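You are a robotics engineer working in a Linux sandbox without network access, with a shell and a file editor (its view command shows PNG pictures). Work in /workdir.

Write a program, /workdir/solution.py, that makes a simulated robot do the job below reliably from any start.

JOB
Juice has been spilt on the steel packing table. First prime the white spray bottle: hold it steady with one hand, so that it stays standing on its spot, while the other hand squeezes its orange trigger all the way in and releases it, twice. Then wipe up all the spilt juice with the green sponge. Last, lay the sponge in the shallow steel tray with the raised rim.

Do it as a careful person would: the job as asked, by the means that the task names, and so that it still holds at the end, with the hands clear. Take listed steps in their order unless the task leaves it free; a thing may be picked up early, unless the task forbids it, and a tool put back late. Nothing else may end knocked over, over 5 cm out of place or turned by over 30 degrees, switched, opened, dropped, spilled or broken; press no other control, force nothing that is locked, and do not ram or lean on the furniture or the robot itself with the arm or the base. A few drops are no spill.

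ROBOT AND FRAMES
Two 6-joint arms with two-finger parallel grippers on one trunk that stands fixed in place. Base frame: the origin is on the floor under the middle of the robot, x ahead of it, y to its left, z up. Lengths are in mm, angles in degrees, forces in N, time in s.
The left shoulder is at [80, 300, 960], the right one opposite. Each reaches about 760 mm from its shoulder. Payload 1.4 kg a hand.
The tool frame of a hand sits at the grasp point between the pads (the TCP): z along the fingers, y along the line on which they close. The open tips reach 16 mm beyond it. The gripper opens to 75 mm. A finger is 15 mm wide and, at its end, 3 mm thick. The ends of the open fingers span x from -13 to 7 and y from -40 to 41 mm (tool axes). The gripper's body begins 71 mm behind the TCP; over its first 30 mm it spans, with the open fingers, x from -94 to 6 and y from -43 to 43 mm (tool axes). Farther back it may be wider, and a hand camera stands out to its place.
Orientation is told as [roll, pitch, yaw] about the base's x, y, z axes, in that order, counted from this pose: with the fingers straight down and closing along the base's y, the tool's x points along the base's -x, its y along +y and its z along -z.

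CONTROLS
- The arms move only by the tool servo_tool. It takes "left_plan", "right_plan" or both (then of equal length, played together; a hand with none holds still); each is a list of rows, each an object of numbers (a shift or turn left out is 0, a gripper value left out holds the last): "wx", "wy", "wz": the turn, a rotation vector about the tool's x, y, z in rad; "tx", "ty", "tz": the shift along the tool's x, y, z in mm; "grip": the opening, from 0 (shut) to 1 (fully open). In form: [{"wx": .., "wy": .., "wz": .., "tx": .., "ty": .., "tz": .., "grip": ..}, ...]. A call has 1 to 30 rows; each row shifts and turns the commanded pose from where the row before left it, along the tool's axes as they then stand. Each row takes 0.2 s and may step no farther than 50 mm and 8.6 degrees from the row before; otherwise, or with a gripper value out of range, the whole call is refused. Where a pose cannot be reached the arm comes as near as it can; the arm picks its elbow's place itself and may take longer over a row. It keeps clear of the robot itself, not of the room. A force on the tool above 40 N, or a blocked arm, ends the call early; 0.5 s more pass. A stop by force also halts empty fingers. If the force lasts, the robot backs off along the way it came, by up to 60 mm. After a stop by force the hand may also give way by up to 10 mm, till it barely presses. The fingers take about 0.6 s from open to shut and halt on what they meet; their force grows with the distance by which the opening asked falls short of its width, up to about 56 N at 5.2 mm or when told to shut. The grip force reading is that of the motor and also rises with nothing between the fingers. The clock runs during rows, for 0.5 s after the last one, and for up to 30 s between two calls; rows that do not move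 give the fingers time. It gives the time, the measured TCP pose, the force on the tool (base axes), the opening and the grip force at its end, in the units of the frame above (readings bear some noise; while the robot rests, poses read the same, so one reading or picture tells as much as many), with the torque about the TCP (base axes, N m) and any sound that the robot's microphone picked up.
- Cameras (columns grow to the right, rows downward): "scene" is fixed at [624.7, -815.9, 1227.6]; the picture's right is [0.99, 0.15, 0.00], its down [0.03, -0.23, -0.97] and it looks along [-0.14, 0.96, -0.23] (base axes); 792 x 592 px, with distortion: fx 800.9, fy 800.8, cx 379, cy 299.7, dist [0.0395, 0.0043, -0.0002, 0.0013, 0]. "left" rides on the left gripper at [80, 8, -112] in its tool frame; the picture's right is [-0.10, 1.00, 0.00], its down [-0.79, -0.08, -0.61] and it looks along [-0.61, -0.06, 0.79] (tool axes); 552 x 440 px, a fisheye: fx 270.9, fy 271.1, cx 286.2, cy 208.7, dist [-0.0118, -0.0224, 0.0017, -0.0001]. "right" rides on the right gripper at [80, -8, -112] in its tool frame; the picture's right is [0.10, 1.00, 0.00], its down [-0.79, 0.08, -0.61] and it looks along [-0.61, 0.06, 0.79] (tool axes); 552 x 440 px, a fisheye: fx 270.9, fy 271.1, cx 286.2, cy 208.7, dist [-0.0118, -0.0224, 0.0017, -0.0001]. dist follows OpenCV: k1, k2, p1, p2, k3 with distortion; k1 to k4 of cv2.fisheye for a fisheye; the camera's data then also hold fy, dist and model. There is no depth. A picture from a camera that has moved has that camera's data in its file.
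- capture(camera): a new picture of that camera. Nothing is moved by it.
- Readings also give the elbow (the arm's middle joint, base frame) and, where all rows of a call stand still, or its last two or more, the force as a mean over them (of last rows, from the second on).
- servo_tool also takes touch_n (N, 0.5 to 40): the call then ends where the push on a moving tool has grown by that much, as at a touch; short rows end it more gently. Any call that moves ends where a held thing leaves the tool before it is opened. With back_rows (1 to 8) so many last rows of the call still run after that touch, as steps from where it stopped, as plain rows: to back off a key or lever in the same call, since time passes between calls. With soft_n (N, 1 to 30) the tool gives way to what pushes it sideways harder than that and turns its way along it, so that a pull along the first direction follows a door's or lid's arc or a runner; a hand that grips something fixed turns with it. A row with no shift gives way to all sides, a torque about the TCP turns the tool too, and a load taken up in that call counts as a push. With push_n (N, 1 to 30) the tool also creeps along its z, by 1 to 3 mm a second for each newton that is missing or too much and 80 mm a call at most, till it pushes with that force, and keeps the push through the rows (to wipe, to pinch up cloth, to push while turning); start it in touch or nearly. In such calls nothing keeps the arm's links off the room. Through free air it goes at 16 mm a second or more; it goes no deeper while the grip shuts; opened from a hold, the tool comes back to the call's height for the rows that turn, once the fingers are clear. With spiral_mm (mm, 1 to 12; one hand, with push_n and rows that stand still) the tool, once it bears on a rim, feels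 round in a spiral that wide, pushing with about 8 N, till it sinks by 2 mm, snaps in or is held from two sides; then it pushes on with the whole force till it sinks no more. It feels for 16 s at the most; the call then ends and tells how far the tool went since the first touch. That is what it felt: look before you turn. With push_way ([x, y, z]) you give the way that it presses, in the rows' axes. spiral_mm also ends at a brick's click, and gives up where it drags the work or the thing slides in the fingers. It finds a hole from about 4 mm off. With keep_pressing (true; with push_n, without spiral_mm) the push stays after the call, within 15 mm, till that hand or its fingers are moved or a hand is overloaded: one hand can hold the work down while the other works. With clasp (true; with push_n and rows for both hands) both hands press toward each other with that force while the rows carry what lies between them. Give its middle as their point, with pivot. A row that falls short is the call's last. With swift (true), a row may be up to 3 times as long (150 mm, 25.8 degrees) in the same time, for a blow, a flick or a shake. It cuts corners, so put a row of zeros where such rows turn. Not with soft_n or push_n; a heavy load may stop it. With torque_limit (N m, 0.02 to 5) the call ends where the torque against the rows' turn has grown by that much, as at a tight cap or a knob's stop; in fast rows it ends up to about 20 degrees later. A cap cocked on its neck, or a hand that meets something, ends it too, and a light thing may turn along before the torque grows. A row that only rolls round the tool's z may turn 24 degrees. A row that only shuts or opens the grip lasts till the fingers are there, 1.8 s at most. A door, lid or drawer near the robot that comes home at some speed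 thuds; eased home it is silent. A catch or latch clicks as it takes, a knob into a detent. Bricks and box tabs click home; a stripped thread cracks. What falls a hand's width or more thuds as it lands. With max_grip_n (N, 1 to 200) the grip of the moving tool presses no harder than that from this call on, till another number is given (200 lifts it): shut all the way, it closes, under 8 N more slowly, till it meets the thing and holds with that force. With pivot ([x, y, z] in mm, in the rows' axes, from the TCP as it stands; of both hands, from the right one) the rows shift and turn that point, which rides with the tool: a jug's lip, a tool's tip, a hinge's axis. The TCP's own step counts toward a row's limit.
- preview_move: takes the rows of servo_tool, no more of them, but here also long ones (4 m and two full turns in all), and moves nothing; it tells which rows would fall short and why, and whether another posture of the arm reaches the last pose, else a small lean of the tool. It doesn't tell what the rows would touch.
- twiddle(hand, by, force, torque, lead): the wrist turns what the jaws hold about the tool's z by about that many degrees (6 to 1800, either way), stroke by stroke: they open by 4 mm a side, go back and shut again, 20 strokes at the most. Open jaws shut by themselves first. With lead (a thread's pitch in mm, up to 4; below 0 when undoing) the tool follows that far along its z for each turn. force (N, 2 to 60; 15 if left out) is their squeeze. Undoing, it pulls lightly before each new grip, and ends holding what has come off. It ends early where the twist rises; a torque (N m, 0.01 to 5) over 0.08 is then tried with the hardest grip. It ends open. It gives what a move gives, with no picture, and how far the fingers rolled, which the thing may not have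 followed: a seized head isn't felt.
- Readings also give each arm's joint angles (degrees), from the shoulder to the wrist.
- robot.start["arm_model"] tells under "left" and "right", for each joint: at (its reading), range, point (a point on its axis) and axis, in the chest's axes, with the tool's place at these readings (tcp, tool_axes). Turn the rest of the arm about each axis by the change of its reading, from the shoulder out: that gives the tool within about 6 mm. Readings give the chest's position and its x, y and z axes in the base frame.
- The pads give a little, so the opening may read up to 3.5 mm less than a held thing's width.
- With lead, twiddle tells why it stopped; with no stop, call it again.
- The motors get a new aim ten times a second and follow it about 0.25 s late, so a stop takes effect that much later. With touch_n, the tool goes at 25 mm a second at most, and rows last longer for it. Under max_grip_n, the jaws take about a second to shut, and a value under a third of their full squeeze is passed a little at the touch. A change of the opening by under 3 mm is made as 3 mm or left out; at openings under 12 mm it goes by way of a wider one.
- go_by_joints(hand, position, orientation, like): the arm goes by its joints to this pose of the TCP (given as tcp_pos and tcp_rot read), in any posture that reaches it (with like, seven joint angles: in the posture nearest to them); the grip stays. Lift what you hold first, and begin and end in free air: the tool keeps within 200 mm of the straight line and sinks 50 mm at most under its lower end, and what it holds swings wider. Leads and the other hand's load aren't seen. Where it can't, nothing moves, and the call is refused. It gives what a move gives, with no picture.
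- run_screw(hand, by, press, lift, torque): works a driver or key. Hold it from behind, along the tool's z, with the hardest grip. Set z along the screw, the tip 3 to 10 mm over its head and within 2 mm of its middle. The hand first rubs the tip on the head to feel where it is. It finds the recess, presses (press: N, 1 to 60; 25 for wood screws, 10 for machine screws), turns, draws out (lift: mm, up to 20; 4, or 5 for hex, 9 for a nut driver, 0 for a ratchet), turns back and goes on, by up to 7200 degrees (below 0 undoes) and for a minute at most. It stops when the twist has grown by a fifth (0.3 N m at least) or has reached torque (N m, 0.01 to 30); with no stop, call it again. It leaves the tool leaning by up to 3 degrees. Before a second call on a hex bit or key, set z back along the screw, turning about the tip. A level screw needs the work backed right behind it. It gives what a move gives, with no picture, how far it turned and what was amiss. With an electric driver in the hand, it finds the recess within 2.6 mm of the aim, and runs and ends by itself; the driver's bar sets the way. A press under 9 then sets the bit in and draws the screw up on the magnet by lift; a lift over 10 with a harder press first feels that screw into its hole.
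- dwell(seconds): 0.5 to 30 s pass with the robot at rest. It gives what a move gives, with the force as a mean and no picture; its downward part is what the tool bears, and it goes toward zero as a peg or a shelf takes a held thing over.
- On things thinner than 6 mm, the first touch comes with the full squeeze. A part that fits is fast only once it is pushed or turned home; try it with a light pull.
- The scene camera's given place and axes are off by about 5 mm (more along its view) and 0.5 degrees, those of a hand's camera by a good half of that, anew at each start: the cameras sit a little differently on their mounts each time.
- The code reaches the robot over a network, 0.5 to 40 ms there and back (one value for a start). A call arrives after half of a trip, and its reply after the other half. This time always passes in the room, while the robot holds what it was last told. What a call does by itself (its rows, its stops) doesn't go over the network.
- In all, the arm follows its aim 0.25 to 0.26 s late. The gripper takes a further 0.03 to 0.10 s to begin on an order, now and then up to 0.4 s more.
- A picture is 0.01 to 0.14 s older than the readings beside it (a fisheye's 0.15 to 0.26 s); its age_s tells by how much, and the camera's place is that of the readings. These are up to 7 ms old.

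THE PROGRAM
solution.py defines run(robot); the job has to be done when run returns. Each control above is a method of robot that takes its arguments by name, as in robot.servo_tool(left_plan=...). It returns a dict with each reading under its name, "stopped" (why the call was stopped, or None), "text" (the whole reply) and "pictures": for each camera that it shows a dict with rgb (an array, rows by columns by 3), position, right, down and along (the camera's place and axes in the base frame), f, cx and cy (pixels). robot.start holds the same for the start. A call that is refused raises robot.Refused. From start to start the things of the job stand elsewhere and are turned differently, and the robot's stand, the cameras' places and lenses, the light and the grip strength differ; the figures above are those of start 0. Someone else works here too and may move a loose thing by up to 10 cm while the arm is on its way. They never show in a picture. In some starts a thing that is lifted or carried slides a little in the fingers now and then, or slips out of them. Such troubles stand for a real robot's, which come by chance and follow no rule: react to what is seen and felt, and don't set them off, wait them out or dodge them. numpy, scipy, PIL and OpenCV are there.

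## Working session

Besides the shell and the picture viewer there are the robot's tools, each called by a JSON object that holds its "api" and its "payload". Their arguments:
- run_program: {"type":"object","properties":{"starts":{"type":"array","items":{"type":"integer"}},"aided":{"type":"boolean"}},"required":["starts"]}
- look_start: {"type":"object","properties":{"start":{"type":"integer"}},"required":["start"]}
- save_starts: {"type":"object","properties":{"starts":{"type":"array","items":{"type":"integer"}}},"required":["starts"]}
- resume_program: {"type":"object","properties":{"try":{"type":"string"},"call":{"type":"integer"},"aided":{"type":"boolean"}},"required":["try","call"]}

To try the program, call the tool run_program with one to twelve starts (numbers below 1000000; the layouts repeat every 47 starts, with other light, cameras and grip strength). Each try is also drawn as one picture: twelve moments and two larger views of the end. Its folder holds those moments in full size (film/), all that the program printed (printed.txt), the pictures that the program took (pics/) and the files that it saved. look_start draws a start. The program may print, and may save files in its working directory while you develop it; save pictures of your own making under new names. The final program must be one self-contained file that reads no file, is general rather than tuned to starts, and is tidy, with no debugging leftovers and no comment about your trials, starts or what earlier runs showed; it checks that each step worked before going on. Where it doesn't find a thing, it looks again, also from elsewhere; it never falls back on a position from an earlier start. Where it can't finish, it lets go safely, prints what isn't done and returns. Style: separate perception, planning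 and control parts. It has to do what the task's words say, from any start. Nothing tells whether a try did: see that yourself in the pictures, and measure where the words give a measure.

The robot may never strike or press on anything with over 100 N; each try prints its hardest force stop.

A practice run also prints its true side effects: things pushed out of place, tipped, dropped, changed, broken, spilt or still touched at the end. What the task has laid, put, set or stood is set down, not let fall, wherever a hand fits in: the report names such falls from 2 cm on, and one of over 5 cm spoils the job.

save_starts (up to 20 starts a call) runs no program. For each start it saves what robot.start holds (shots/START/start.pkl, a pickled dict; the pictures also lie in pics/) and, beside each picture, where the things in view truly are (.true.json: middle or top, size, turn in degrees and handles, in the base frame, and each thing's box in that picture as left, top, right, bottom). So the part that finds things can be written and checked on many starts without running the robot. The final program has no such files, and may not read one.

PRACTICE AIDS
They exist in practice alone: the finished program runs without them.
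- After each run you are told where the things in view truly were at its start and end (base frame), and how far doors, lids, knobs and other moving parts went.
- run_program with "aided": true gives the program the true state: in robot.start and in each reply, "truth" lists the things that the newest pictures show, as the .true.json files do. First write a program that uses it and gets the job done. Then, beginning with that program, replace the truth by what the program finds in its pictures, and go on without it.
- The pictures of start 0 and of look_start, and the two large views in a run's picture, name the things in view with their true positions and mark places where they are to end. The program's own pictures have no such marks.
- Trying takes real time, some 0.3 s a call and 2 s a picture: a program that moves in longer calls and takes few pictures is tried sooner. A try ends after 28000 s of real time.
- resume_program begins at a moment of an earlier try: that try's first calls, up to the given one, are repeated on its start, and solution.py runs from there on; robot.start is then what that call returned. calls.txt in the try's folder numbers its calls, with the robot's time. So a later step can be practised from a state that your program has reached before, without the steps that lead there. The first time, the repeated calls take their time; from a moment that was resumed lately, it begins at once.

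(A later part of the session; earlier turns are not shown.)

View /tmp/v.png

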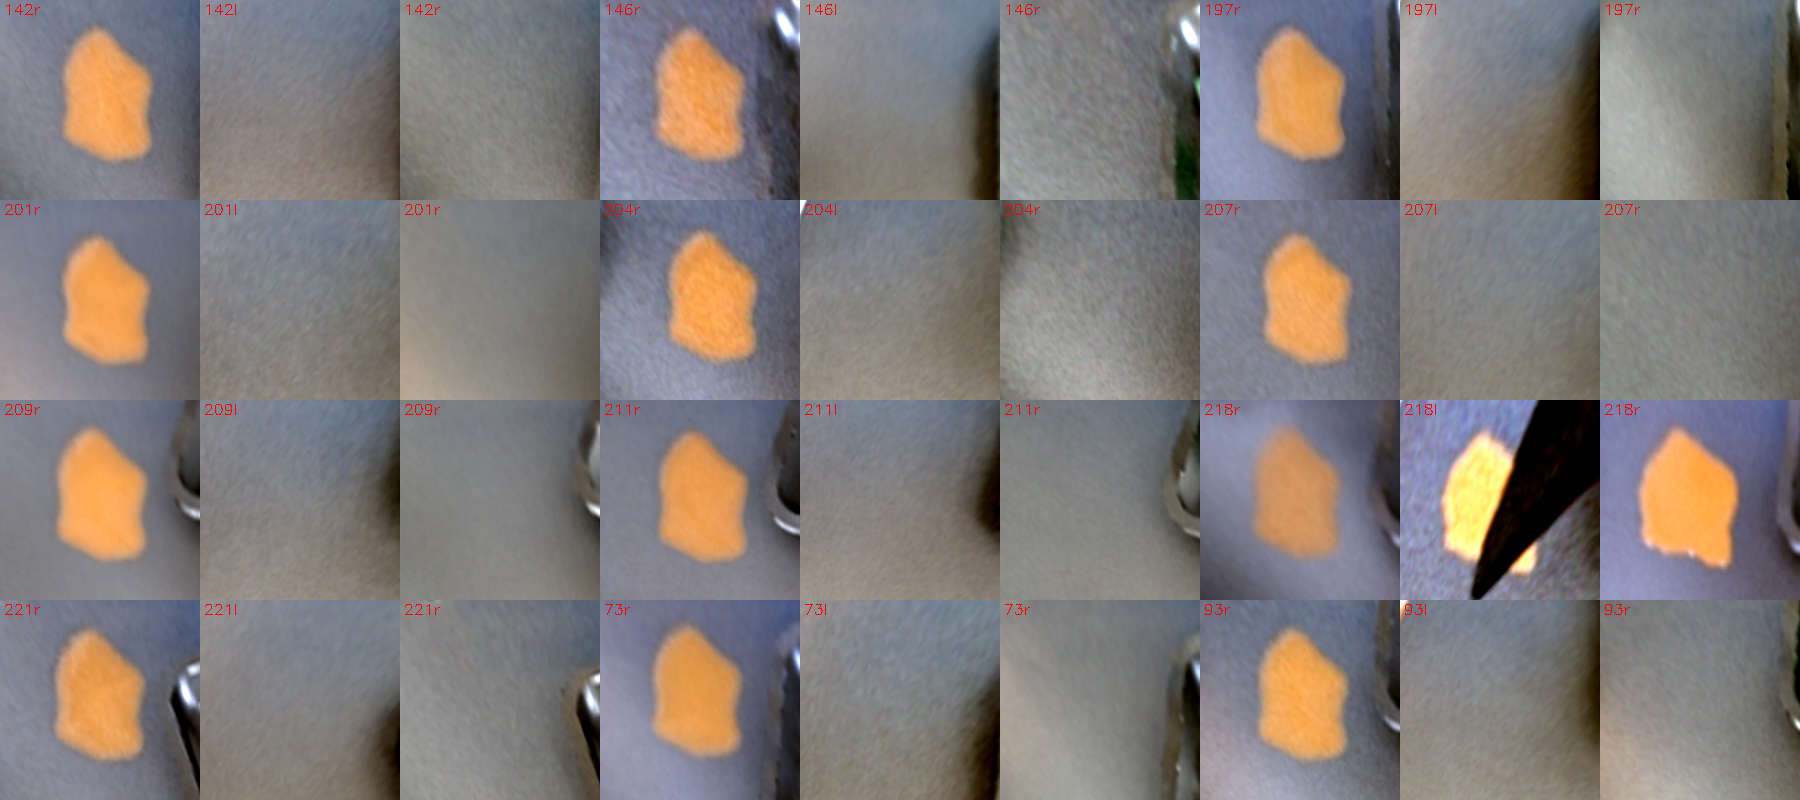

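```bash
cd /workdir && wc -l src/*.py dev/logger.py && cat build.sh && cat src/a_geometry.py src/b_shapes.py
```

```text
  169 src/a_geometry.py
  166 src/b_shapes.py
  266 src/c_vision.py
  373 src/d_find.py
  456 src/e_plan.py
  133 src/f_control.py
  356 src/g_job.py
   42 dev/logger.py
 1961 total
#!/bin/sh
# build.sh [prime|wipe]
cd /workdir && cat src/*.py dev/logger.py > solution.py
[ "$1" = prime ] && echo "Wiper.wipe = Wiper.put_away = lambda s: None" >> solution.py
[ "$1" = wipe ] && echo "Primer.prime = lambda s: s.worker.survey(['bottle'], BOTTLE_VIEWS)" >> solution.py
python3 -m py_compile solution.py && wc -l solution.py
import math
from collections import namedtuple
from contextlib import suppress
from functools import lru_cache, partial

import cv2
import numpy as np
from scipy import ndimage
from scipy.sparse import csr_matrix
from scipy.sparse.csgraph import dijkstra
from scipy.spatial import ConvexHull, cKDTree
from scipy.spatial.distance import cdist
from scipy.spatial.transform import Rotation

# =============================================================================
# GEOMETRY: poses and the arms' kinematics (mm; poses are 4 x 4 matrices)
# =============================================================================

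UP = np.array([0.0, 0.0, 1.0])
HANDS = ("left", "right")
SIDE = {"left": 1.0, "right": -1.0}
OTHER = {"left": "right", "right": "left"}
FINGERS_DOWN = np.diag([-1.0, 1.0, -1.0])
FULL_OPENING, FINGER_TIP = 75.0, 16.0

TURRET_X, TURRET_Y, SHOULDER_Z, SHOULDER_OUT = 60.0, 300.0, 960.0, 20.0
UPPER_ARM, FOREARM, WRIST_LINK = 264.0, math.hypot(245.0, 60.0), 74.0
FOREARM_CRANK = math.atan2(60.0, 245.0)
WRIST_IN_TOOL = np.array([-44.0, 0.0, -166.5])
JOINT_LOW = np.radians([-148.0, -88.0, 2.0, -88.0, 2.0, -118.0])
JOINT_HIGH = np.radians([173.0, 118.0, 175.0, 88.0, 178.0, 118.0])


def pose(rotation=np.eye(3), position=(0.0, 0.0, 0.0)):
    result = np.zeros(np.broadcast_shapes(np.shape(rotation)[:-2], np.shape(position)[:-1]) + (4, 4))
    result[..., :3, :3], result[..., :3, 3], result[..., 3, 3] = rotation, position, 1.0
    return result


def stacked(*values):
    return np.stack(np.broadcast_arrays(*values), -1).astype(float)


def lattice(*axes):
    return np.stack(np.meshgrid(*axes), -1).reshape(-1, len(axes)).astype(float)


def shift(x=0.0, y=0.0, z=0.0):
    return pose(position=stacked(x, y, z))


def inverse(frame):
    return pose(frame[:3, :3].T, -frame[:3, :3].T @ frame[:3, 3])


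def apply(frame, points):
    """The points moved by a pose, or by each of several poses."""
    position = frame[:3, 3] if frame.ndim == 2 else frame[..., None, :3, 3]
    return np.asarray(points, float) @ np.swapaxes(frame[..., :3, :3], -1, -2) + position


def turn(vector):
    return Rotation.from_rotvec(vector).as_matrix()


def turn_vector(rotation):
    return Rotation.from_matrix(rotation).as_rotvec()


def unit(vector):
    vector = np.asarray(vector, float)
    return vector / np.maximum(np.linalg.norm(vector, axis=-1, keepdims=True), 1e-9)


def wrap(degrees, period=360.0):
    return (degrees + period / 2) % period - period / 2


def upright(x, y, z, yaw):
    """The pose of a thing that stands at x, y, z with its x axis at the bearing yaw."""
    return pose(turn(stacked(0, 0, np.radians(yaw))), stacked(x, y, z))


def bearing(vector):
    return math.degrees(math.atan2(vector[1], vector[0]))


def aim(azimuth, dip, roll=0.0):
    """Tool axes with the fingers toward azimuth, dip degrees below level, the camera beneath."""
    return Rotation.from_euler("ZYZ", stacked(azimuth, 90 + dip, roll), degrees=True).as_matrix()


def gap(first, second):
    """How far two poses are apart, in mm and in degrees."""
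    cosine = (np.trace(first[:3, :3].T @ second[:3, :3]) - 1) / 2
    return np.linalg.norm(first[:3, 3] - second[:3, 3]), math.degrees(math.acos(np.clip(cosine, -1, 1)))


def difference(first, second):
    """The shift and the turn (base axes, about its origin) that take the second pose to the first."""
    return np.r_[first[:3, 3] - second[:3, 3], turn_vector(first[:3, :3] @ second[:3, :3].T)]


def nudged(frame, change):
    return pose(turn(change[3:]) @ frame[:3, :3], frame[:3, 3] + change[:3])


def between(first, second, share):
    return nudged(first, share * difference(second, first))


def slope(function, point):
    value = function(point)
    return np.column_stack([(function(point + step) - value) / 1e-5 for step in 1e-5 * np.eye(len(point))])


def forward(hand, joints):
    """Tool poses and the points shoulder, elbow, wrist bend and wrist motor for joints (..., 6)."""
    side = SIDE[hand]
    q = np.moveaxis(np.asarray(joints, float), -1, 0)[..., None]
    azimuth = -side * q[0]
    out = np.concatenate([np.cos(azimuth), np.sin(azimuth), 0 * azimuth], -1)
    across = np.concatenate([-np.sin(azimuth), np.cos(azimuth), 0 * azimuth], -1)

    def leaning(angle):
        return np.sin(angle) * out + np.cos(angle) * UP

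    shoulder = np.array([TURRET_X, side * TURRET_Y, SHOULDER_Z]) + SHOULDER_OUT * out
    elbow = shoulder + UPPER_ARM * leaning(q[1])
    bend = elbow + FOREARM * leaning(q[1] + q[2] - FOREARM_CRANK)
    link, back = leaning(q[1] + q[2] + q[3]), leaning(q[1] + q[2] + q[3] - math.pi / 2)
    wrist = bend + WRIST_LINK * link
    swing, roll = side * (q[4] - math.pi / 2), -side * q[5]
    z = np.cos(swing) * link + np.sin(swing) * across
    level_y = np.cos(swing) * across - np.sin(swing) * link
    x = -np.cos(roll) * back + np.sin(roll) * level_y
    y = np.cos(roll) * level_y + np.sin(roll) * back
    tool = np.zeros(wrist.shape[:-1] + (4, 4))
    tool[..., :3, :3] = np.stack([x, y, z], -1)
    tool[..., :3, 3] = wrist - tool[..., :3, :3] @ WRIST_IN_TOOL
    tool[..., 3, 3] = 1.0
    return tool, np.stack([shoulder, elbow, bend, wrist + 62.0 * back], -2)


def solve(hand, tool, offsets=0.0):
    """Elbow-up joints for tool poses (..., 4, 4), the reach to spare (mm) and the least distance
    to a joint's limit (degrees), if the joints stand offsets beyond their readings."""
    side = SIDE[hand]
    x, z = tool[..., :3, 0], tool[..., :3, 2]
    wrist = tool[..., :3, 3] + tool[..., :3, :3] @ WRIST_IN_TOOL - [TURRET_X, side * TURRET_Y, SHOULDER_Z]
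    azimuth = np.arctan2(wrist[..., 1], wrist[..., 0])
    cos, sin = np.cos(azimuth), np.sin(azimuth)
    pitch = (np.arctan2(z[..., 0] * cos + z[..., 1] * sin, z[..., 2]) + 1.0) % (2 * math.pi) - 1.0
    swing = np.arcsin(np.clip(z[..., 1] * cos - z[..., 0] * sin, -1, 1))
    x_out, x_across = x[..., 0] * cos + x[..., 1] * sin, x[..., 1] * cos - x[..., 0] * sin
    x_link = x_out * np.sin(pitch) + x[..., 2] * np.cos(pitch)
    roll = np.arctan2(x_across * np.cos(swing) - x_link * np.sin(swing),
                      x_out * np.cos(pitch) - x[..., 2] * np.sin(pitch))
    out = np.hypot(wrist[..., 0], wrist[..., 1]) - SHOULDER_OUT - WRIST_LINK * np.sin(pitch)
    high = wrist[..., 2] - WRIST_LINK * np.cos(pitch)
    span = np.hypot(out, high)
    fold = np.arccos(np.clip((span ** 2 - UPPER_ARM ** 2 - FOREARM ** 2) / (2 * UPPER_ARM * FOREARM), -1, 1))
    lift = np.arctan2(out, high) - np.arctan2(FOREARM * np.sin(fold), UPPER_ARM + FOREARM * np.cos(fold))
    elbow = fold + FOREARM_CRANK
    joints = np.stack([-side * azimuth, lift, elbow, pitch - lift - elbow,
                       math.pi / 2 + side * swing, -side * roll], -1)
    room = np.degrees(np.minimum(joints - offsets - JOINT_LOW, JOINT_HIGH - joints + offsets).min(-1))
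    return joints, UPPER_ARM + FOREARM - span, room


# =============================================================================
# SHAPES: the things and the hand, each in its own frame
# =============================================================================

TABLE_Z = 900.0
WORK_X, WORK_Y = (260.0, 960.0), (-520.0, 420.0)

# The bottle's x axis points along its nozzle. Rows: height, half width, half thickness.
BOTTLE_PROFILE = np.array([(0, 45, 21.5), (6, 53.7, 29.8), (92, 53.6, 29.6), (101, 52.3, 28.9), (110, 49.8, 27.4),
                           (120, 44.8, 24.8), (134, 37.4, 20.7), (158, 24.6, 20.7), (168, 19.4, 18.7),
                           (180, 13.8, 13.8)], float)
NECK_RADIUS, COLLAR_RADIUS = 13.8, 16.7
NECK_HEIGHT, HEAD_HEIGHT = 187, 255
TRIGGER_KNEE, TRIGGER_STROKE = np.array([47.7, 0.0, 219.0]), 12.0
SPONGE_SIZE = np.array([89.0, 59.0, 32.0])
TRAY_SIZE, TRAY_FLOOR = np.array([212.0, 162.0, 22.0]), 4.0


class Part:
    """A convex piece of one colour."""

    def __init__(self, colour, corners):
        hull = ConvexHull(np.asarray(corners, float))
        self.colour = colour
        self.corners = hull.points[hull.vertices]
        self.faces = np.unique(hull.equations.round(5), axis=0)

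    def moved(self, frame):
        return Part(self.colour, apply(frame, self.corners))

    def entry(self, origin, rays):
        """Where rays from origin enter the piece, in ray lengths; infinite if they miss it."""
        rate = rays @ self.faces[:, :3].T
        length = -(self.faces[:, :3] @ origin + self.faces[:, 3]) / np.where(np.abs(rate) < 1e-9, 1e-9, rate)
        near = np.where(rate <= -1e-9, length, -np.inf).max(1)
        far = np.where(rate > -1e-9, length, np.inf).min(1)
        return np.where((near < far) & (far > 0), near, np.inf)


def oval(z, half_x, half_y, squareness=2.0, count=32):
    angle = np.linspace(0, 2 * math.pi, count, endpoint=False)
    cos, sin = np.cos(angle), np.sin(angle)
    radius = (np.abs(cos) ** squareness + np.abs(sin) ** squareness) ** (-1 / squareness)
    return np.column_stack([half_x * radius * cos, half_y * radius * sin, np.full(count, float(z))])


def bottle_section(z, count=32):
    half_x, half_y = (np.interp(z, BOTTLE_PROFILE[:, 0], BOTTLE_PROFILE[:, i]) for i in (1, 2))
    return oval(z, half_x, half_y, np.interp(z, (140, 172), (2.47, 2.0)), count)


def drum(colour, radius, low, high):
    return Part(colour, np.vstack([oval(z, radius, radius) for z in (low, high)]))


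def slab(colour, side_view, half_width):
    return Part(colour, [(x, y, z) for x, z in side_view for y in (-half_width, half_width)])


def block(colour, low, high):
    return Part(colour, [(x, y, z) for x in (low[0], high[0]) for y in (low[1], high[1]) for z in (low[2], high[2])])


def rounded(part, radius):
    """The part grown by radius, with its edges bevelled."""
    return Part(part.colour, (part.corners[:, None] + radius * np.vstack([np.eye(3), -np.eye(3)])).reshape(-1, 3))


BOTTLE_FIXED = [
    Part("white", np.vstack([bottle_section(z) for z in BOTTLE_PROFILE[:7, 0]])),
    Part("white", np.vstack([bottle_section(z) for z in BOTTLE_PROFILE[6:, 0]])),
    drum("white", NECK_RADIUS, 170, 207),
    rounded(slab("white", [(-19.3, 238.4), (43, 251.3), (40.6, 266.7), (-22.4, 262.8), (-27.7, 260.2)], 9.4), 3),
    rounded(slab("white", [(-19.3, 238.4), (-27.7, 260.2), (-37.5, 232.2), (-36.3, 228.2)], 9.4), 3),
    drum("orange", COLLAR_RADIUS, 207, 224.7),
    drum("orange", 10.9, 224.7, 236),
    rounded(block("orange", (44, -6.6, 251.8), (56.8, 6.6, 265)), 1.5),
]
TRIGGER = [rounded(slab("orange", [(34.1, 243.2), (39.5, 243), (46.2, 218.9), (40.4, 219.6)], 5.7), 1.5),
           rounded(slab("orange", [(46.2, 218.9), (40.4, 219.6), (42.6, 201), (39.8, 200.8)], 5.7), 1.5)]
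BOTTLE = BOTTLE_FIXED + TRIGGER
WHITE_PARTS, ORANGE_PARTS = slice(0, 5), slice(5, None)
HEAD_SECTION = oval(HEAD_HEIGHT, 38, 12.4, 12, 96) + (7, 0, 0)

SPONGE = [rounded(block("green", (-41.4, -26.8, 4.5), (41.4, 26.8, 29.2)), 3)]

# Points on the surfaces of the things that are carried.
SKIN = {"bottle": np.vstack([bottle_section(z, 12) for z in (5, 30, 60, 95, 120, 145, 165, 180, 195)]
                            + [oval(z, COLLAR_RADIUS, COLLAR_RADIUS, count=12) for z in (207, 224)]
                            + [lattice((-40, -20, 0, 20, 45), (-12, 12), (235, 268))]
                            + [lattice((46,), (-7, 7), (199, 210, 222)), lattice((-38,), (-12, 12), (225,))]),
        "sponge": lattice(np.linspace(-0.5, 0.5, 7), np.linspace(-0.5, 0.5, 5), (0, 1)) * SPONGE_SIZE}


def rim_line(half_x, half_y, radius, z):
    """Points on the four corners and four sides of a rounded rectangle (8, n, 3) and their outward directions."""
    centres = np.array([(1, 1, 0), (-1, 1, 0), (-1, -1, 0), (1, -1, 0)]) * (half_x - radius, half_y - radius, 0) + z * UP
    share = np.linspace(0, 1, 24)[:, None]
    cores, angles = [], []
    for index, (centre, following) in enumerate(zip(centres, np.roll(centres, -1, 0))):
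        cores += [centre + 0 * share, centre + share * (following - centre)]
        angles += [(index + share) * math.pi / 2, (index + 1 + 0 * share) * math.pi / 2]
    outward = np.concatenate([np.cos(angles), np.sin(angles), 0 * np.array(angles)], -1)
    return np.array(cores) + radius * outward, outward


TRAY = [block("light", side * np.array(corner), TRAY_SIZE * (side / 2, side / 2, 1))
        for corner in ((91, -81, 0), (-106, 66, 0)) for side in (-1, 1)]
TRAY_RIM, TRAY_RIM_OUTWARD = rim_line(TRAY_SIZE[0] / 2 - 5, TRAY_SIZE[1] / 2 - 5, 24.0, TRAY_SIZE[2])

# The bag sealer beside the bottle; its x axis runs from the hinge to the raised handle.
SEALER = [
    block("blue", (-221, -56, 0), (105, 12, 31)),
    block("blue", (-221, -56, 31), (-151, -9, 74.5)),
    block("blue", (-221, -12, 31), (-204, 12, 74.5)),
    slab("blue", [(-174, 31), (104, 143.5), (95, 162), (-181, 52)], 11.3),
    rounded(slab("dark", [(113, 179), (185, 209), (180, 220), (107, 188.5)], 4.6), 6),
]

SEALER_LINK = [slab("blue", [(95, 162), (104, 143.5), (122, 180), (108, 192)], 8)]

# The open fingers in the tool frame, from three cross sections each.
FINGER_SECTIONS = [[(5, 38, 17), (5, 40.3, 17), (-3.3, 37.7, 13.8)],
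                   [(6.4, 37.7, -12), (6.4, 44, -12), (-18.6, 37.7, -0.8)],
                   [(8.5, 37.7, -54), (8.5, 58.8, -54), (-36.2, 37.7, -27.1)]]
OPEN_FINGERS = [Part("dark", np.array(first + second) * (1, side, 1))
                for side in (-1, 1) for first, second in zip(FINGER_SECTIONS, FINGER_SECTIONS[1:])]


def finger_balls():
    """Balls (x, y, z, radius) that fill both shut fingers, in the tool frame."""
    balls = []
    for side in (-1, 1):
        for z, edge, fin in [(14, 5, -6), (6, 6, -13), (-5, 7, -21), (-18, 9, -30), (-32, 11, -41),
                             (-45, 12, -58), (-59, 13, -92)]:
            radius = max(2.5, 1.5 + 0.155 * (16 - z))
            count = max(2, math.ceil((edge - fin - 2 * radius) / max(1.5 * radius, 7)) + 1)
            balls += [(x, side * radius, z, radius) for x in np.linspace(edge - radius, fin + radius, count)]
    return balls


HAND_BALLS = np.array(finger_balls()
                      + [(x, y, -78, 12) for x in np.linspace(-84, -4, 5) for y in np.linspace(-33, 33, 4)]
                      + [(2, y, -62, 9) for y in np.linspace(-33, 33, 7)]
                      + [(-44, 0, z, 31) for z in (-105, -130, -155, -175)] + [(-82, 0, -98, 18)]
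                      + [(x, 0, -122, 8) for x in (0, 20, 40, 60)] + [(88, 0, -121, 21)], float)
FINGERS = slice(0, len(finger_balls()))
BEHIND_FINGERS = slice(FINGERS.stop, None)


def hand_balls(tool, opening):
    """Centres (..., n, 3) and radii (n) of balls that fill fingers, palm and camera."""
    centres = apply(tool, HAND_BALLS[:, :3])
    half = np.asarray(opening, float)[..., None, None] / 2 * np.sign(HAND_BALLS[FINGERS, 1:2])
    centres[..., FINGERS, :] += half * tool[..., None, :3, 1]
    return centres, HAND_BALLS[:, 3]


def arm_balls(hand, joints, opening):
    """The hand's balls, and those of the wrist and the forearm."""
    tool, points = forward(hand, joints)
    centres, radii = hand_balls(tool, opening)
    elbow, bend, motor = points[..., 1:2, :], points[..., 2:3, :], points[..., 3:4, :]
    forearm = bend + (elbow - bend) * np.linspace(0, 1, 6)[:, None]
    return np.concatenate([centres, motor, forearm], -2), np.r_[radii, 42, 40, 36, 36, 36, 36, 45]
```

```bash
cd /workdir && cat src/g_job.py
```

```text
# Poses for the left and the right hand from which to look, in the order in which they are tried.
TABLE_VIEWS = [(pose(aim(-25, 58), (370, 150, 1120)), pose(aim(10, 58), (370, -190, 1120))),
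               (pose(aim(-45, 62), (340, 90, 1120)), pose(aim(30, 64), (330, -230, 1120))),
               (pose(aim(-5, 66), (310, 210, 1110)), pose(aim(-12, 50), (390, -120, 1150)))]
BOTTLE_VIEWS = [(pose(aim(-10, 22), (360, 220, 1150)), pose(aim(40, 22), (340, -100, 1150))),
                (pose(aim(-35, 26), (380, 350, 1170)), pose(aim(20, 26), (330, 0, 1190))),
                (pose(aim(-30, 15), (330, 120, 1130)), pose(aim(45, 15), (380, -230, 1130)))]
PARKED = {hand: pose(aim(0, 58), (330, SIDE[hand] * 340, 1150)) for hand in HANDS}


class Worker:
    """Looks round, and takes hold of things, moves them and lets go of them."""

    def __init__(self, robot):
        self.arms = Arms(robot)
        self.eyes, self.estimate = Eyes(self.arms), self.arms.estimate
        self.random = np.random.default_rng(0)
        self.loads, self.ways_out, self.entries = {}, {}, {}

    def scene(self):
        return Scene({name: self.estimate.place(name) for name in self.estimate.known},
                     {hand: self.estimate.offsets(hand).copy() for hand in HANDS}, self.eyes.spill)

    def travel(self, hand, tool):
        here = self.arms.tool(hand)
        if max(gap(here, tool)) < 12:
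            return
        way = find_way(self.scene(), hand, solve(hand, here)[0], solve(hand, tool)[0],
                       self.arms.balls(OTHER[hand]), self.random)
        if not self.arms.follow(hand, way):
            raise Setback(f"the {hand} hand was stopped on its way")

    def look_from(self, tools):
        for hand, tool in zip(HANDS, tools):
            with suppress(Setback):
                self.travel(hand, tool)
        return [self.eyes.look(hand) for hand in HANDS]

    def survey(self, names, vantages):
        """Looks from one pair of poses after the other until all the named things are found."""
        for tools in vantages:
            views = self.look_from(tools)
            if "sealer" in self.estimate.known:
                for view in views:
                    self.eyes.track("sealer", view)
            else:
                self.eyes.find("sealer", views)
            names = [name for name in names if not self.eyes.find(name, views)]
            if not names:
                return views
        raise Setback("not found: " + ", ".join(names))

    def look_round(self):
        for hand in HANDS:
            tool = self.arms.tool(hand)
            if tool[2, 3] < TABLE_Z + 100:
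                self.arms.follow(hand, [pose(aim(bearing(-tool[:3, 0]), 85), (*tool[:2, 3], TABLE_Z + 115))])
        self.survey(["sponge", "tray", "spill"], TABLE_VIEWS)

    def confirm(self, hand, name):
        """Makes sure with a hand's camera that a thing still stands where it was seen."""
        expected, view = self.estimate.place(name), self.eyes.look(hand)
        if not (self.eyes.track(name, view) or self.eyes.find(name, [view])):
            raise Setback(f"the {name} is not where it was")
        if max(gap(expected, self.estimate.place(name))) > 12:
            raise Setback(f"the {name} has moved")

    def close_in(self, hand, name, stages, entry=FULL_OPENING):
        """Takes the hand, opened to entry, through poses in a thing's frame, looking at the thing at each."""
        if OTHER[hand] not in self.loads:
            self.travel(OTHER[hand], PARKED[OTHER[hand]])
        self.travel(hand, self.estimate.place(name) @ stages[0])
        self.confirm(hand, name)
        self.ways_out[hand], self.entries[hand] = self.estimate.place(name) @ stages[0], entry
        self.arms.open_to(hand, entry)
        for stage in stages[1:]:
            self.arms.settle(hand, self.estimate.place(name) @ stage)
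            self.confirm(hand, name)
            self.line_up(hand, name, stage)

    def line_up(self, hand, name, stage):
        if not self.arms.settle(hand, self.estimate.place(name) @ stage):
            raise Setback(f"the {hand} hand did not get to the {name}")

    def load_pose(self, load):
        return self.arms.tool(load.hand) @ inverse(load.grasp)

    def check_hold(self, load):
        if self.arms.grip_force(load.hand) < 2.5 or self.arms.opening(load.hand) < load.opening - 12:
            del self.loads[load.hand]
            raise Setback(f"the {load.name} is not in the hand")

    def let_go(self, hand):
        """Lowers what the hand holds until it rests on something, opens the hand and backs away."""
        load = self.loads.pop(hand, None)
        if load and self.arms.holds(hand):
            self.arms.relax(hand, self.load_pose(load)[2, 3] - TABLE_Z)
            TRUTH("lowered " + load.name, hand)
            self.estimate.move(load.name, self.load_pose(load), 5)
            self.arms.open_to(hand, load.opening + 10)
        if hand in self.ways_out:
            self.arms.open_to(hand, self.entries[hand])
            self.arms.follow(hand, [self.ways_out.pop(hand)], 12)
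        self.arms.open_to(hand, FULL_OPENING)

    def attempt(self, title, step):
        """Tries a step until it works, letting go after each setback; tells whether it did."""
        for _ in range(6):
            try:
                step()
                return True
            except (Setback, self.arms.robot.Refused) as setback:
                print(f"{title}: {setback}")
                LOG("SETBACK", title, setback)
                for hand in sorted(HANDS, key=self.loads.__contains__):
                    self.let_go(hand)
        return False


class Primer:
    """Primes the bottle with both hands."""

    HOLD_FORCE, CARRY_FORCE, SQUEEZE_FORCE = 20, 36, 45

    def __init__(self, worker):
        self.worker, self.arms, self.estimate = worker, worker.arms, worker.estimate
        self.spot, self.squeezes = None, 0

    def close_in(self, hand, grasp):
        self.worker.close_in(hand, "bottle", grasp.tool @ shift(z=[-STANDOFF, -45, -24, -12, 0]), grasp.entry)

    def take_hold(self, hand, hold, force):
        self.close_in(hand, hold)
        bottle = self.estimate.place("bottle")
        if self.spot is None:
            self.spot = bottle
        self.arms.grip(hand, hold.width + 12)
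        if abs(self.arms.grip(hand, 0, force) - hold.width) > 10:
            raise Setback("the hand has not closed on the bottle")
        LOG("hold", hold.width, self.arms.opening(hand), self.arms.grip_force(hand))
        self.estimate.move("bottle", bottle, 4)
        self.worker.confirm(hand, "bottle")
        grasp = inverse(self.estimate.place("bottle")) @ self.arms.tool(hand)
        self.worker.loads[hand] = Load("bottle", hand, grasp, self.arms.opening(hand))
        return self.worker.loads[hand]

    def take_weight(self, load, height):
        """Pulls upward until the soft arm bears the bottle and has it about that far off the table."""
        for _ in range(12):
            self.arms.nudge(load.hand, 13 * UP, 7)
            self.worker.check_hold(load)
            if self.worker.load_pose(load)[2, 3] > TABLE_Z + height - 6:
                return
        raise Setback("the bottle does not come off the table")

    def move_bottle(self, goal):
        """Turns the standing bottle to goal or, if that is elsewhere, takes it there barely off the table."""
        worker, arms = self.worker, self.arms
        hand, hold = plan_carry(worker.scene(), goal)
        LOG("carry", hand, DESC(hold.tool), difference(goal, self.estimate.place("bottle"))[[0, 1, 5]] * [1, 1, 57])
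        lift = carry_height(self.estimate.place("bottle"), goal)
        load = self.take_hold(hand, hold, self.CARRY_FORCE)
        start = self.estimate.place("bottle")
        arrived = False
        for frame in find_carry(worker.scene(), load, start, goal if lift else pose(goal[:3, :3], start[:3, 3]), lift):
            if not arrived:
                self.take_weight(load, lift)
            higher = np.clip(worker.load_pose(load)[2, 3] - frame[2, 3], 0, 5)
            arrived = arms.settle(hand, shift(z=higher) @ frame @ load.grasp)
            self.estimate.move("bottle", worker.load_pose(load), 1.5)
            worker.ways_out[hand] = self.estimate.place("bottle") @ load.grasp @ shift(z=-STANDOFF)
            TRUTH("carried %s %.0f w%.1f" % (arrived, worker.load_pose(load)[2, 3], arms.opening(hand)), hand) if lift else 0
            worker.check_hold(load)
            if gap(worker.load_pose(load), frame)[0] > 30:
                raise Setback("the bottle does not follow its way")
        worker.let_go(hand)
        TRUTH("released", hand)

    def squeeze(self, hand, grasp):
        """One squeeze and release. The hand follows the trigger, so that the finger behind the neck stays put."""
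        arms, start = self.arms, self.arms.tool(hand)
        backward = -start[:3, 1] * np.sign(grasp.tool[0, 1])

        def step(travel, opening):
            tool = arms.by_wrist(hand, start[:3, 3] + backward * travel / 2)
            arms.servo(hand, [self.estimate.reading(hand, tool)], [opening], max_grip_n=self.SQUEEZE_FORCE)

        for travel in np.linspace(0, TRIGGER_STROKE, 4):
            step(travel, grasp.width - 1 - travel)
        width = arms.grip(hand, 0, self.SQUEEZE_FORCE)
        LOG("squeezed", grasp.width, width, arms.grip_force(hand))
        TRUTH("squeezed", hand)
        for travel in np.linspace(TRIGGER_STROKE, 0, 3)[1:]:
            step(travel, grasp.width - travel)
        arms.grip(hand, FULL_OPENING)
        if not 2 * COLLAR_RADIUS + 4 < width < grasp.width - TRIGGER_STROKE + 3:
            raise Setback("the trigger has not gone all the way in")
        self.squeezes += 1

    def prepare(self):
        """Finds the bottle and sees to it that both hands can get at it; returns the plan for them."""
        for _ in range(4):
            self.worker.survey(["bottle"], BOTTLE_VIEWS)
            here = self.estimate.place("bottle")
            plan = plan_priming(self.worker.scene(), here if self.spot is None else self.spot, self.worker.random)
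            LOG("plan", plan.cost, plan.holder, DESC(plan.hold.tool), "|", DESC(plan.squeeze.tool))
            if np.allclose(plan.stand, here):
                return plan
            self.move_bottle(plan.stand)
        raise Setback("the bottle will not stand where both hands can get at it")

    def prime(self):
        worker = self.worker
        if self.squeezes == 2:
            return
        plan = self.prepare()
        load, hand = self.take_hold(plan.holder, plan.hold, self.HOLD_FORCE), OTHER[plan.holder]
        worker.travel(hand, self.estimate.place("bottle") @ plan.squeeze.tool @ shift(z=-STANDOFF))
        worker.confirm(hand, "bottle")
        grasp = plan_squeeze(worker.scene(), hand, plan.squeeze, self.arms.balls(load.hand))
        LOG("squeeze", DESC(grasp.tool))
        self.close_in(hand, grasp)
        while self.squeezes < 2:
            worker.check_hold(load)
            worker.line_up(hand, "bottle", grasp.tool)
            self.squeeze(hand, grasp)
            self.estimate.move("bottle", self.estimate.place("bottle"), 2)
            worker.confirm(hand, "bottle")
        worker.let_go(hand)
        worker.travel(hand, PARKED[hand])
        worker.let_go(load.hand)

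    def put_back(self):
        """Sees to it that the bottle is left standing as it was found."""
        for _ in range(0 if self.spot is None else 3):
            self.worker.survey(["bottle"], BOTTLE_VIEWS)
            scene = self.worker.scene()
            LOG("astray", *gap(scene.places["bottle"], self.spot))
            if max(gap(scene.places["bottle"], self.spot)) < ON_SPOT:
                return
            self.move_bottle(plan_return(scene, self.spot))
        if self.spot is not None:
            raise Setback("the bottle will not go back on its spot")


class Wiper:
    """Wipes up the spill and puts the sponge away."""

    OVER_TABLE, OVER_RIM, PRESS = 17.0, TRAY_SIZE[2] + 13, 12.0

    def __init__(self, worker):
        self.worker, self.arms, self.estimate = worker, worker.arms, worker.estimate
        self.table = None

    def take_sponge(self, load):
        LOG("sponge grasp", load.hand, load.grasp[:3, 2:].T.ravel())
        self.worker.close_in(load.hand, "sponge", shift(z=[70, 36, 0]) @ load.grasp)
        self.arms.grip(load.hand, load.opening)
        LOG("sponge held", self.arms.opening(load.hand), self.arms.grip_force(load.hand))
        self.worker.loads[load.hand] = load
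        self.worker.check_hold(load)

    def guide(self, load, frames, step):
        """Takes the sponge through poses. Its giving way in the fingers may end a move as if it were lost."""
        for _ in range(8):
            through = self.arms.follow(load.hand, [frame @ load.grasp for frame in frames], step)
            self.worker.ways_out[load.hand] = shift(z=TABLE_Z + 95 - self.arms.tool(load.hand)[2, 3]) @ self.arms.tool(load.hand)
            self.worker.check_hold(load)
            if through:
                return
            if "left the tool" not in self.arms.readings["text"]:
                break
            frames = frames[np.argmin([sum(gap(frame, self.worker.load_pose(load))) for frame in frames]):]
        raise Setback("the sponge was stopped on its way")

    def move_sponge(self, load, start, goal, height):
        """Lifts the sponge to height, carries it over goal and lowers it there."""
        path = find_carry(self.worker.scene(), load, start, goal, height)
        self.guide(load, path[:1], 10)
        self.arms.settle(load.hand, path[0] @ load.grasp)
        TRUTH("sponge lifted", load.hand)
        self.guide(load, path[1:], 15)
        self.arms.settle(load.hand, path[-1] @ load.grasp)
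        TRUTH("sponge over", load.hand)
        self.guide(load, [shift(z=-2) @ goal], 5)

    def wipe_once(self, wet):
        worker, use = self.worker, partial(plan_strokes, wet)
        load = plan_sponge_grasp(worker.scene(), use, self.OVER_TABLE)
        self.take_sponge(load)
        strokes = poses_for(use, worker.scene(), load)
        rest, = poses_for(partial(plan_rest, self.table), worker.scene(), load)
        self.move_sponge(load, self.estimate.place("sponge"), strokes[0], self.OVER_TABLE)
        self.guide(load, [shift(z=-self.PRESS) @ worker.load_pose(load)], 6)
        sunk = shift(z=worker.load_pose(load)[2, 3] - TABLE_Z)
        LOG("pressed", sunk[2, 3], self.arms.readings[load.hand + "_ft_force"], len(strokes))
        self.guide(load, [sunk @ frame for frame in strokes + strokes[::-1]], 10)
        LOG("wiped", worker.load_pose(load)[:3, 3] - strokes[0][:3, 3], self.arms.readings[load.hand + "_ft_force"], self.arms.grip_force(load.hand))
        self.arms.relax(load.hand)
        self.move_sponge(load, strokes[0], rest, self.OVER_TABLE)
        worker.let_go(load.hand)

    def look_over(self):
        """Finds sponge and tray anew. The table is taken to reach at least as far as the things on it."""
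        views = self.worker.survey(["sponge", "tray"], TABLE_VIEWS)
        if self.table is None:
            corners = [apply(frame, part.corners) for part, frame in self.worker.eyes.screens("spill")
                       if part.corners[:, 2].min() < 5]
            self.table = ConvexHull(np.vstack(corners + [self.worker.eyes.spill])[:, :2])
        return views

    def wipe(self):
        wet = self.worker.eyes.juice(self.look_over())
        if len(wet):
            self.wipe_once(wet)
            if len(self.worker.eyes.juice(self.look_over())):
                raise Setback("some juice is left")

    def sponge_in_tray(self):
        self.look_over()
        corners = apply(inverse(self.estimate.place("tray")) @ self.estimate.place("sponge"), SPONGE[0].corners)
        return (np.abs(corners[:, :2]) < TRAY_SIZE[:2] / 2 - 10).all()

    def put_away(self):
        """Lays the sponge in the tray; if no hand gets from the one to the other, it is brought nearer."""
        if self.sponge_in_tray():
            return
        use, height = plan_laying, self.OVER_RIM
        try:
            load = plan_sponge_grasp(self.worker.scene(), use, height)
        except Setback:
            use = partial(plan_rest, self.table)
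            load = plan_sponge_grasp(self.worker.scene(), use, height)
        self.take_sponge(load)
        self.move_sponge(load, self.estimate.place("sponge"), *poses_for(use, self.worker.scene(), load), height)
        self.worker.let_go(load.hand)
        if not self.sponge_in_tray():
            raise Setback("the sponge does not lie in the tray")


def run(robot):
    worker = Worker(robot)
    primer, wiper = Primer(worker), Wiper(worker)
    finding, priming = "finding the things", "priming the bottle"
    steps = [(finding, worker.look_round, None),
             (priming, primer.prime, finding),
             ("leaving the bottle on its spot", primer.put_back, None),
             ("wiping up the juice", wiper.wipe, priming),
             ("laying the sponge in the tray", wiper.put_away, priming)]
    undone = []
    for title, step, prerequisite in steps:
        if prerequisite in undone or not worker.attempt(title, step):
            undone.append(title)
    print("Not done: " + ", ".join(undone) if undone else "Done.")
```

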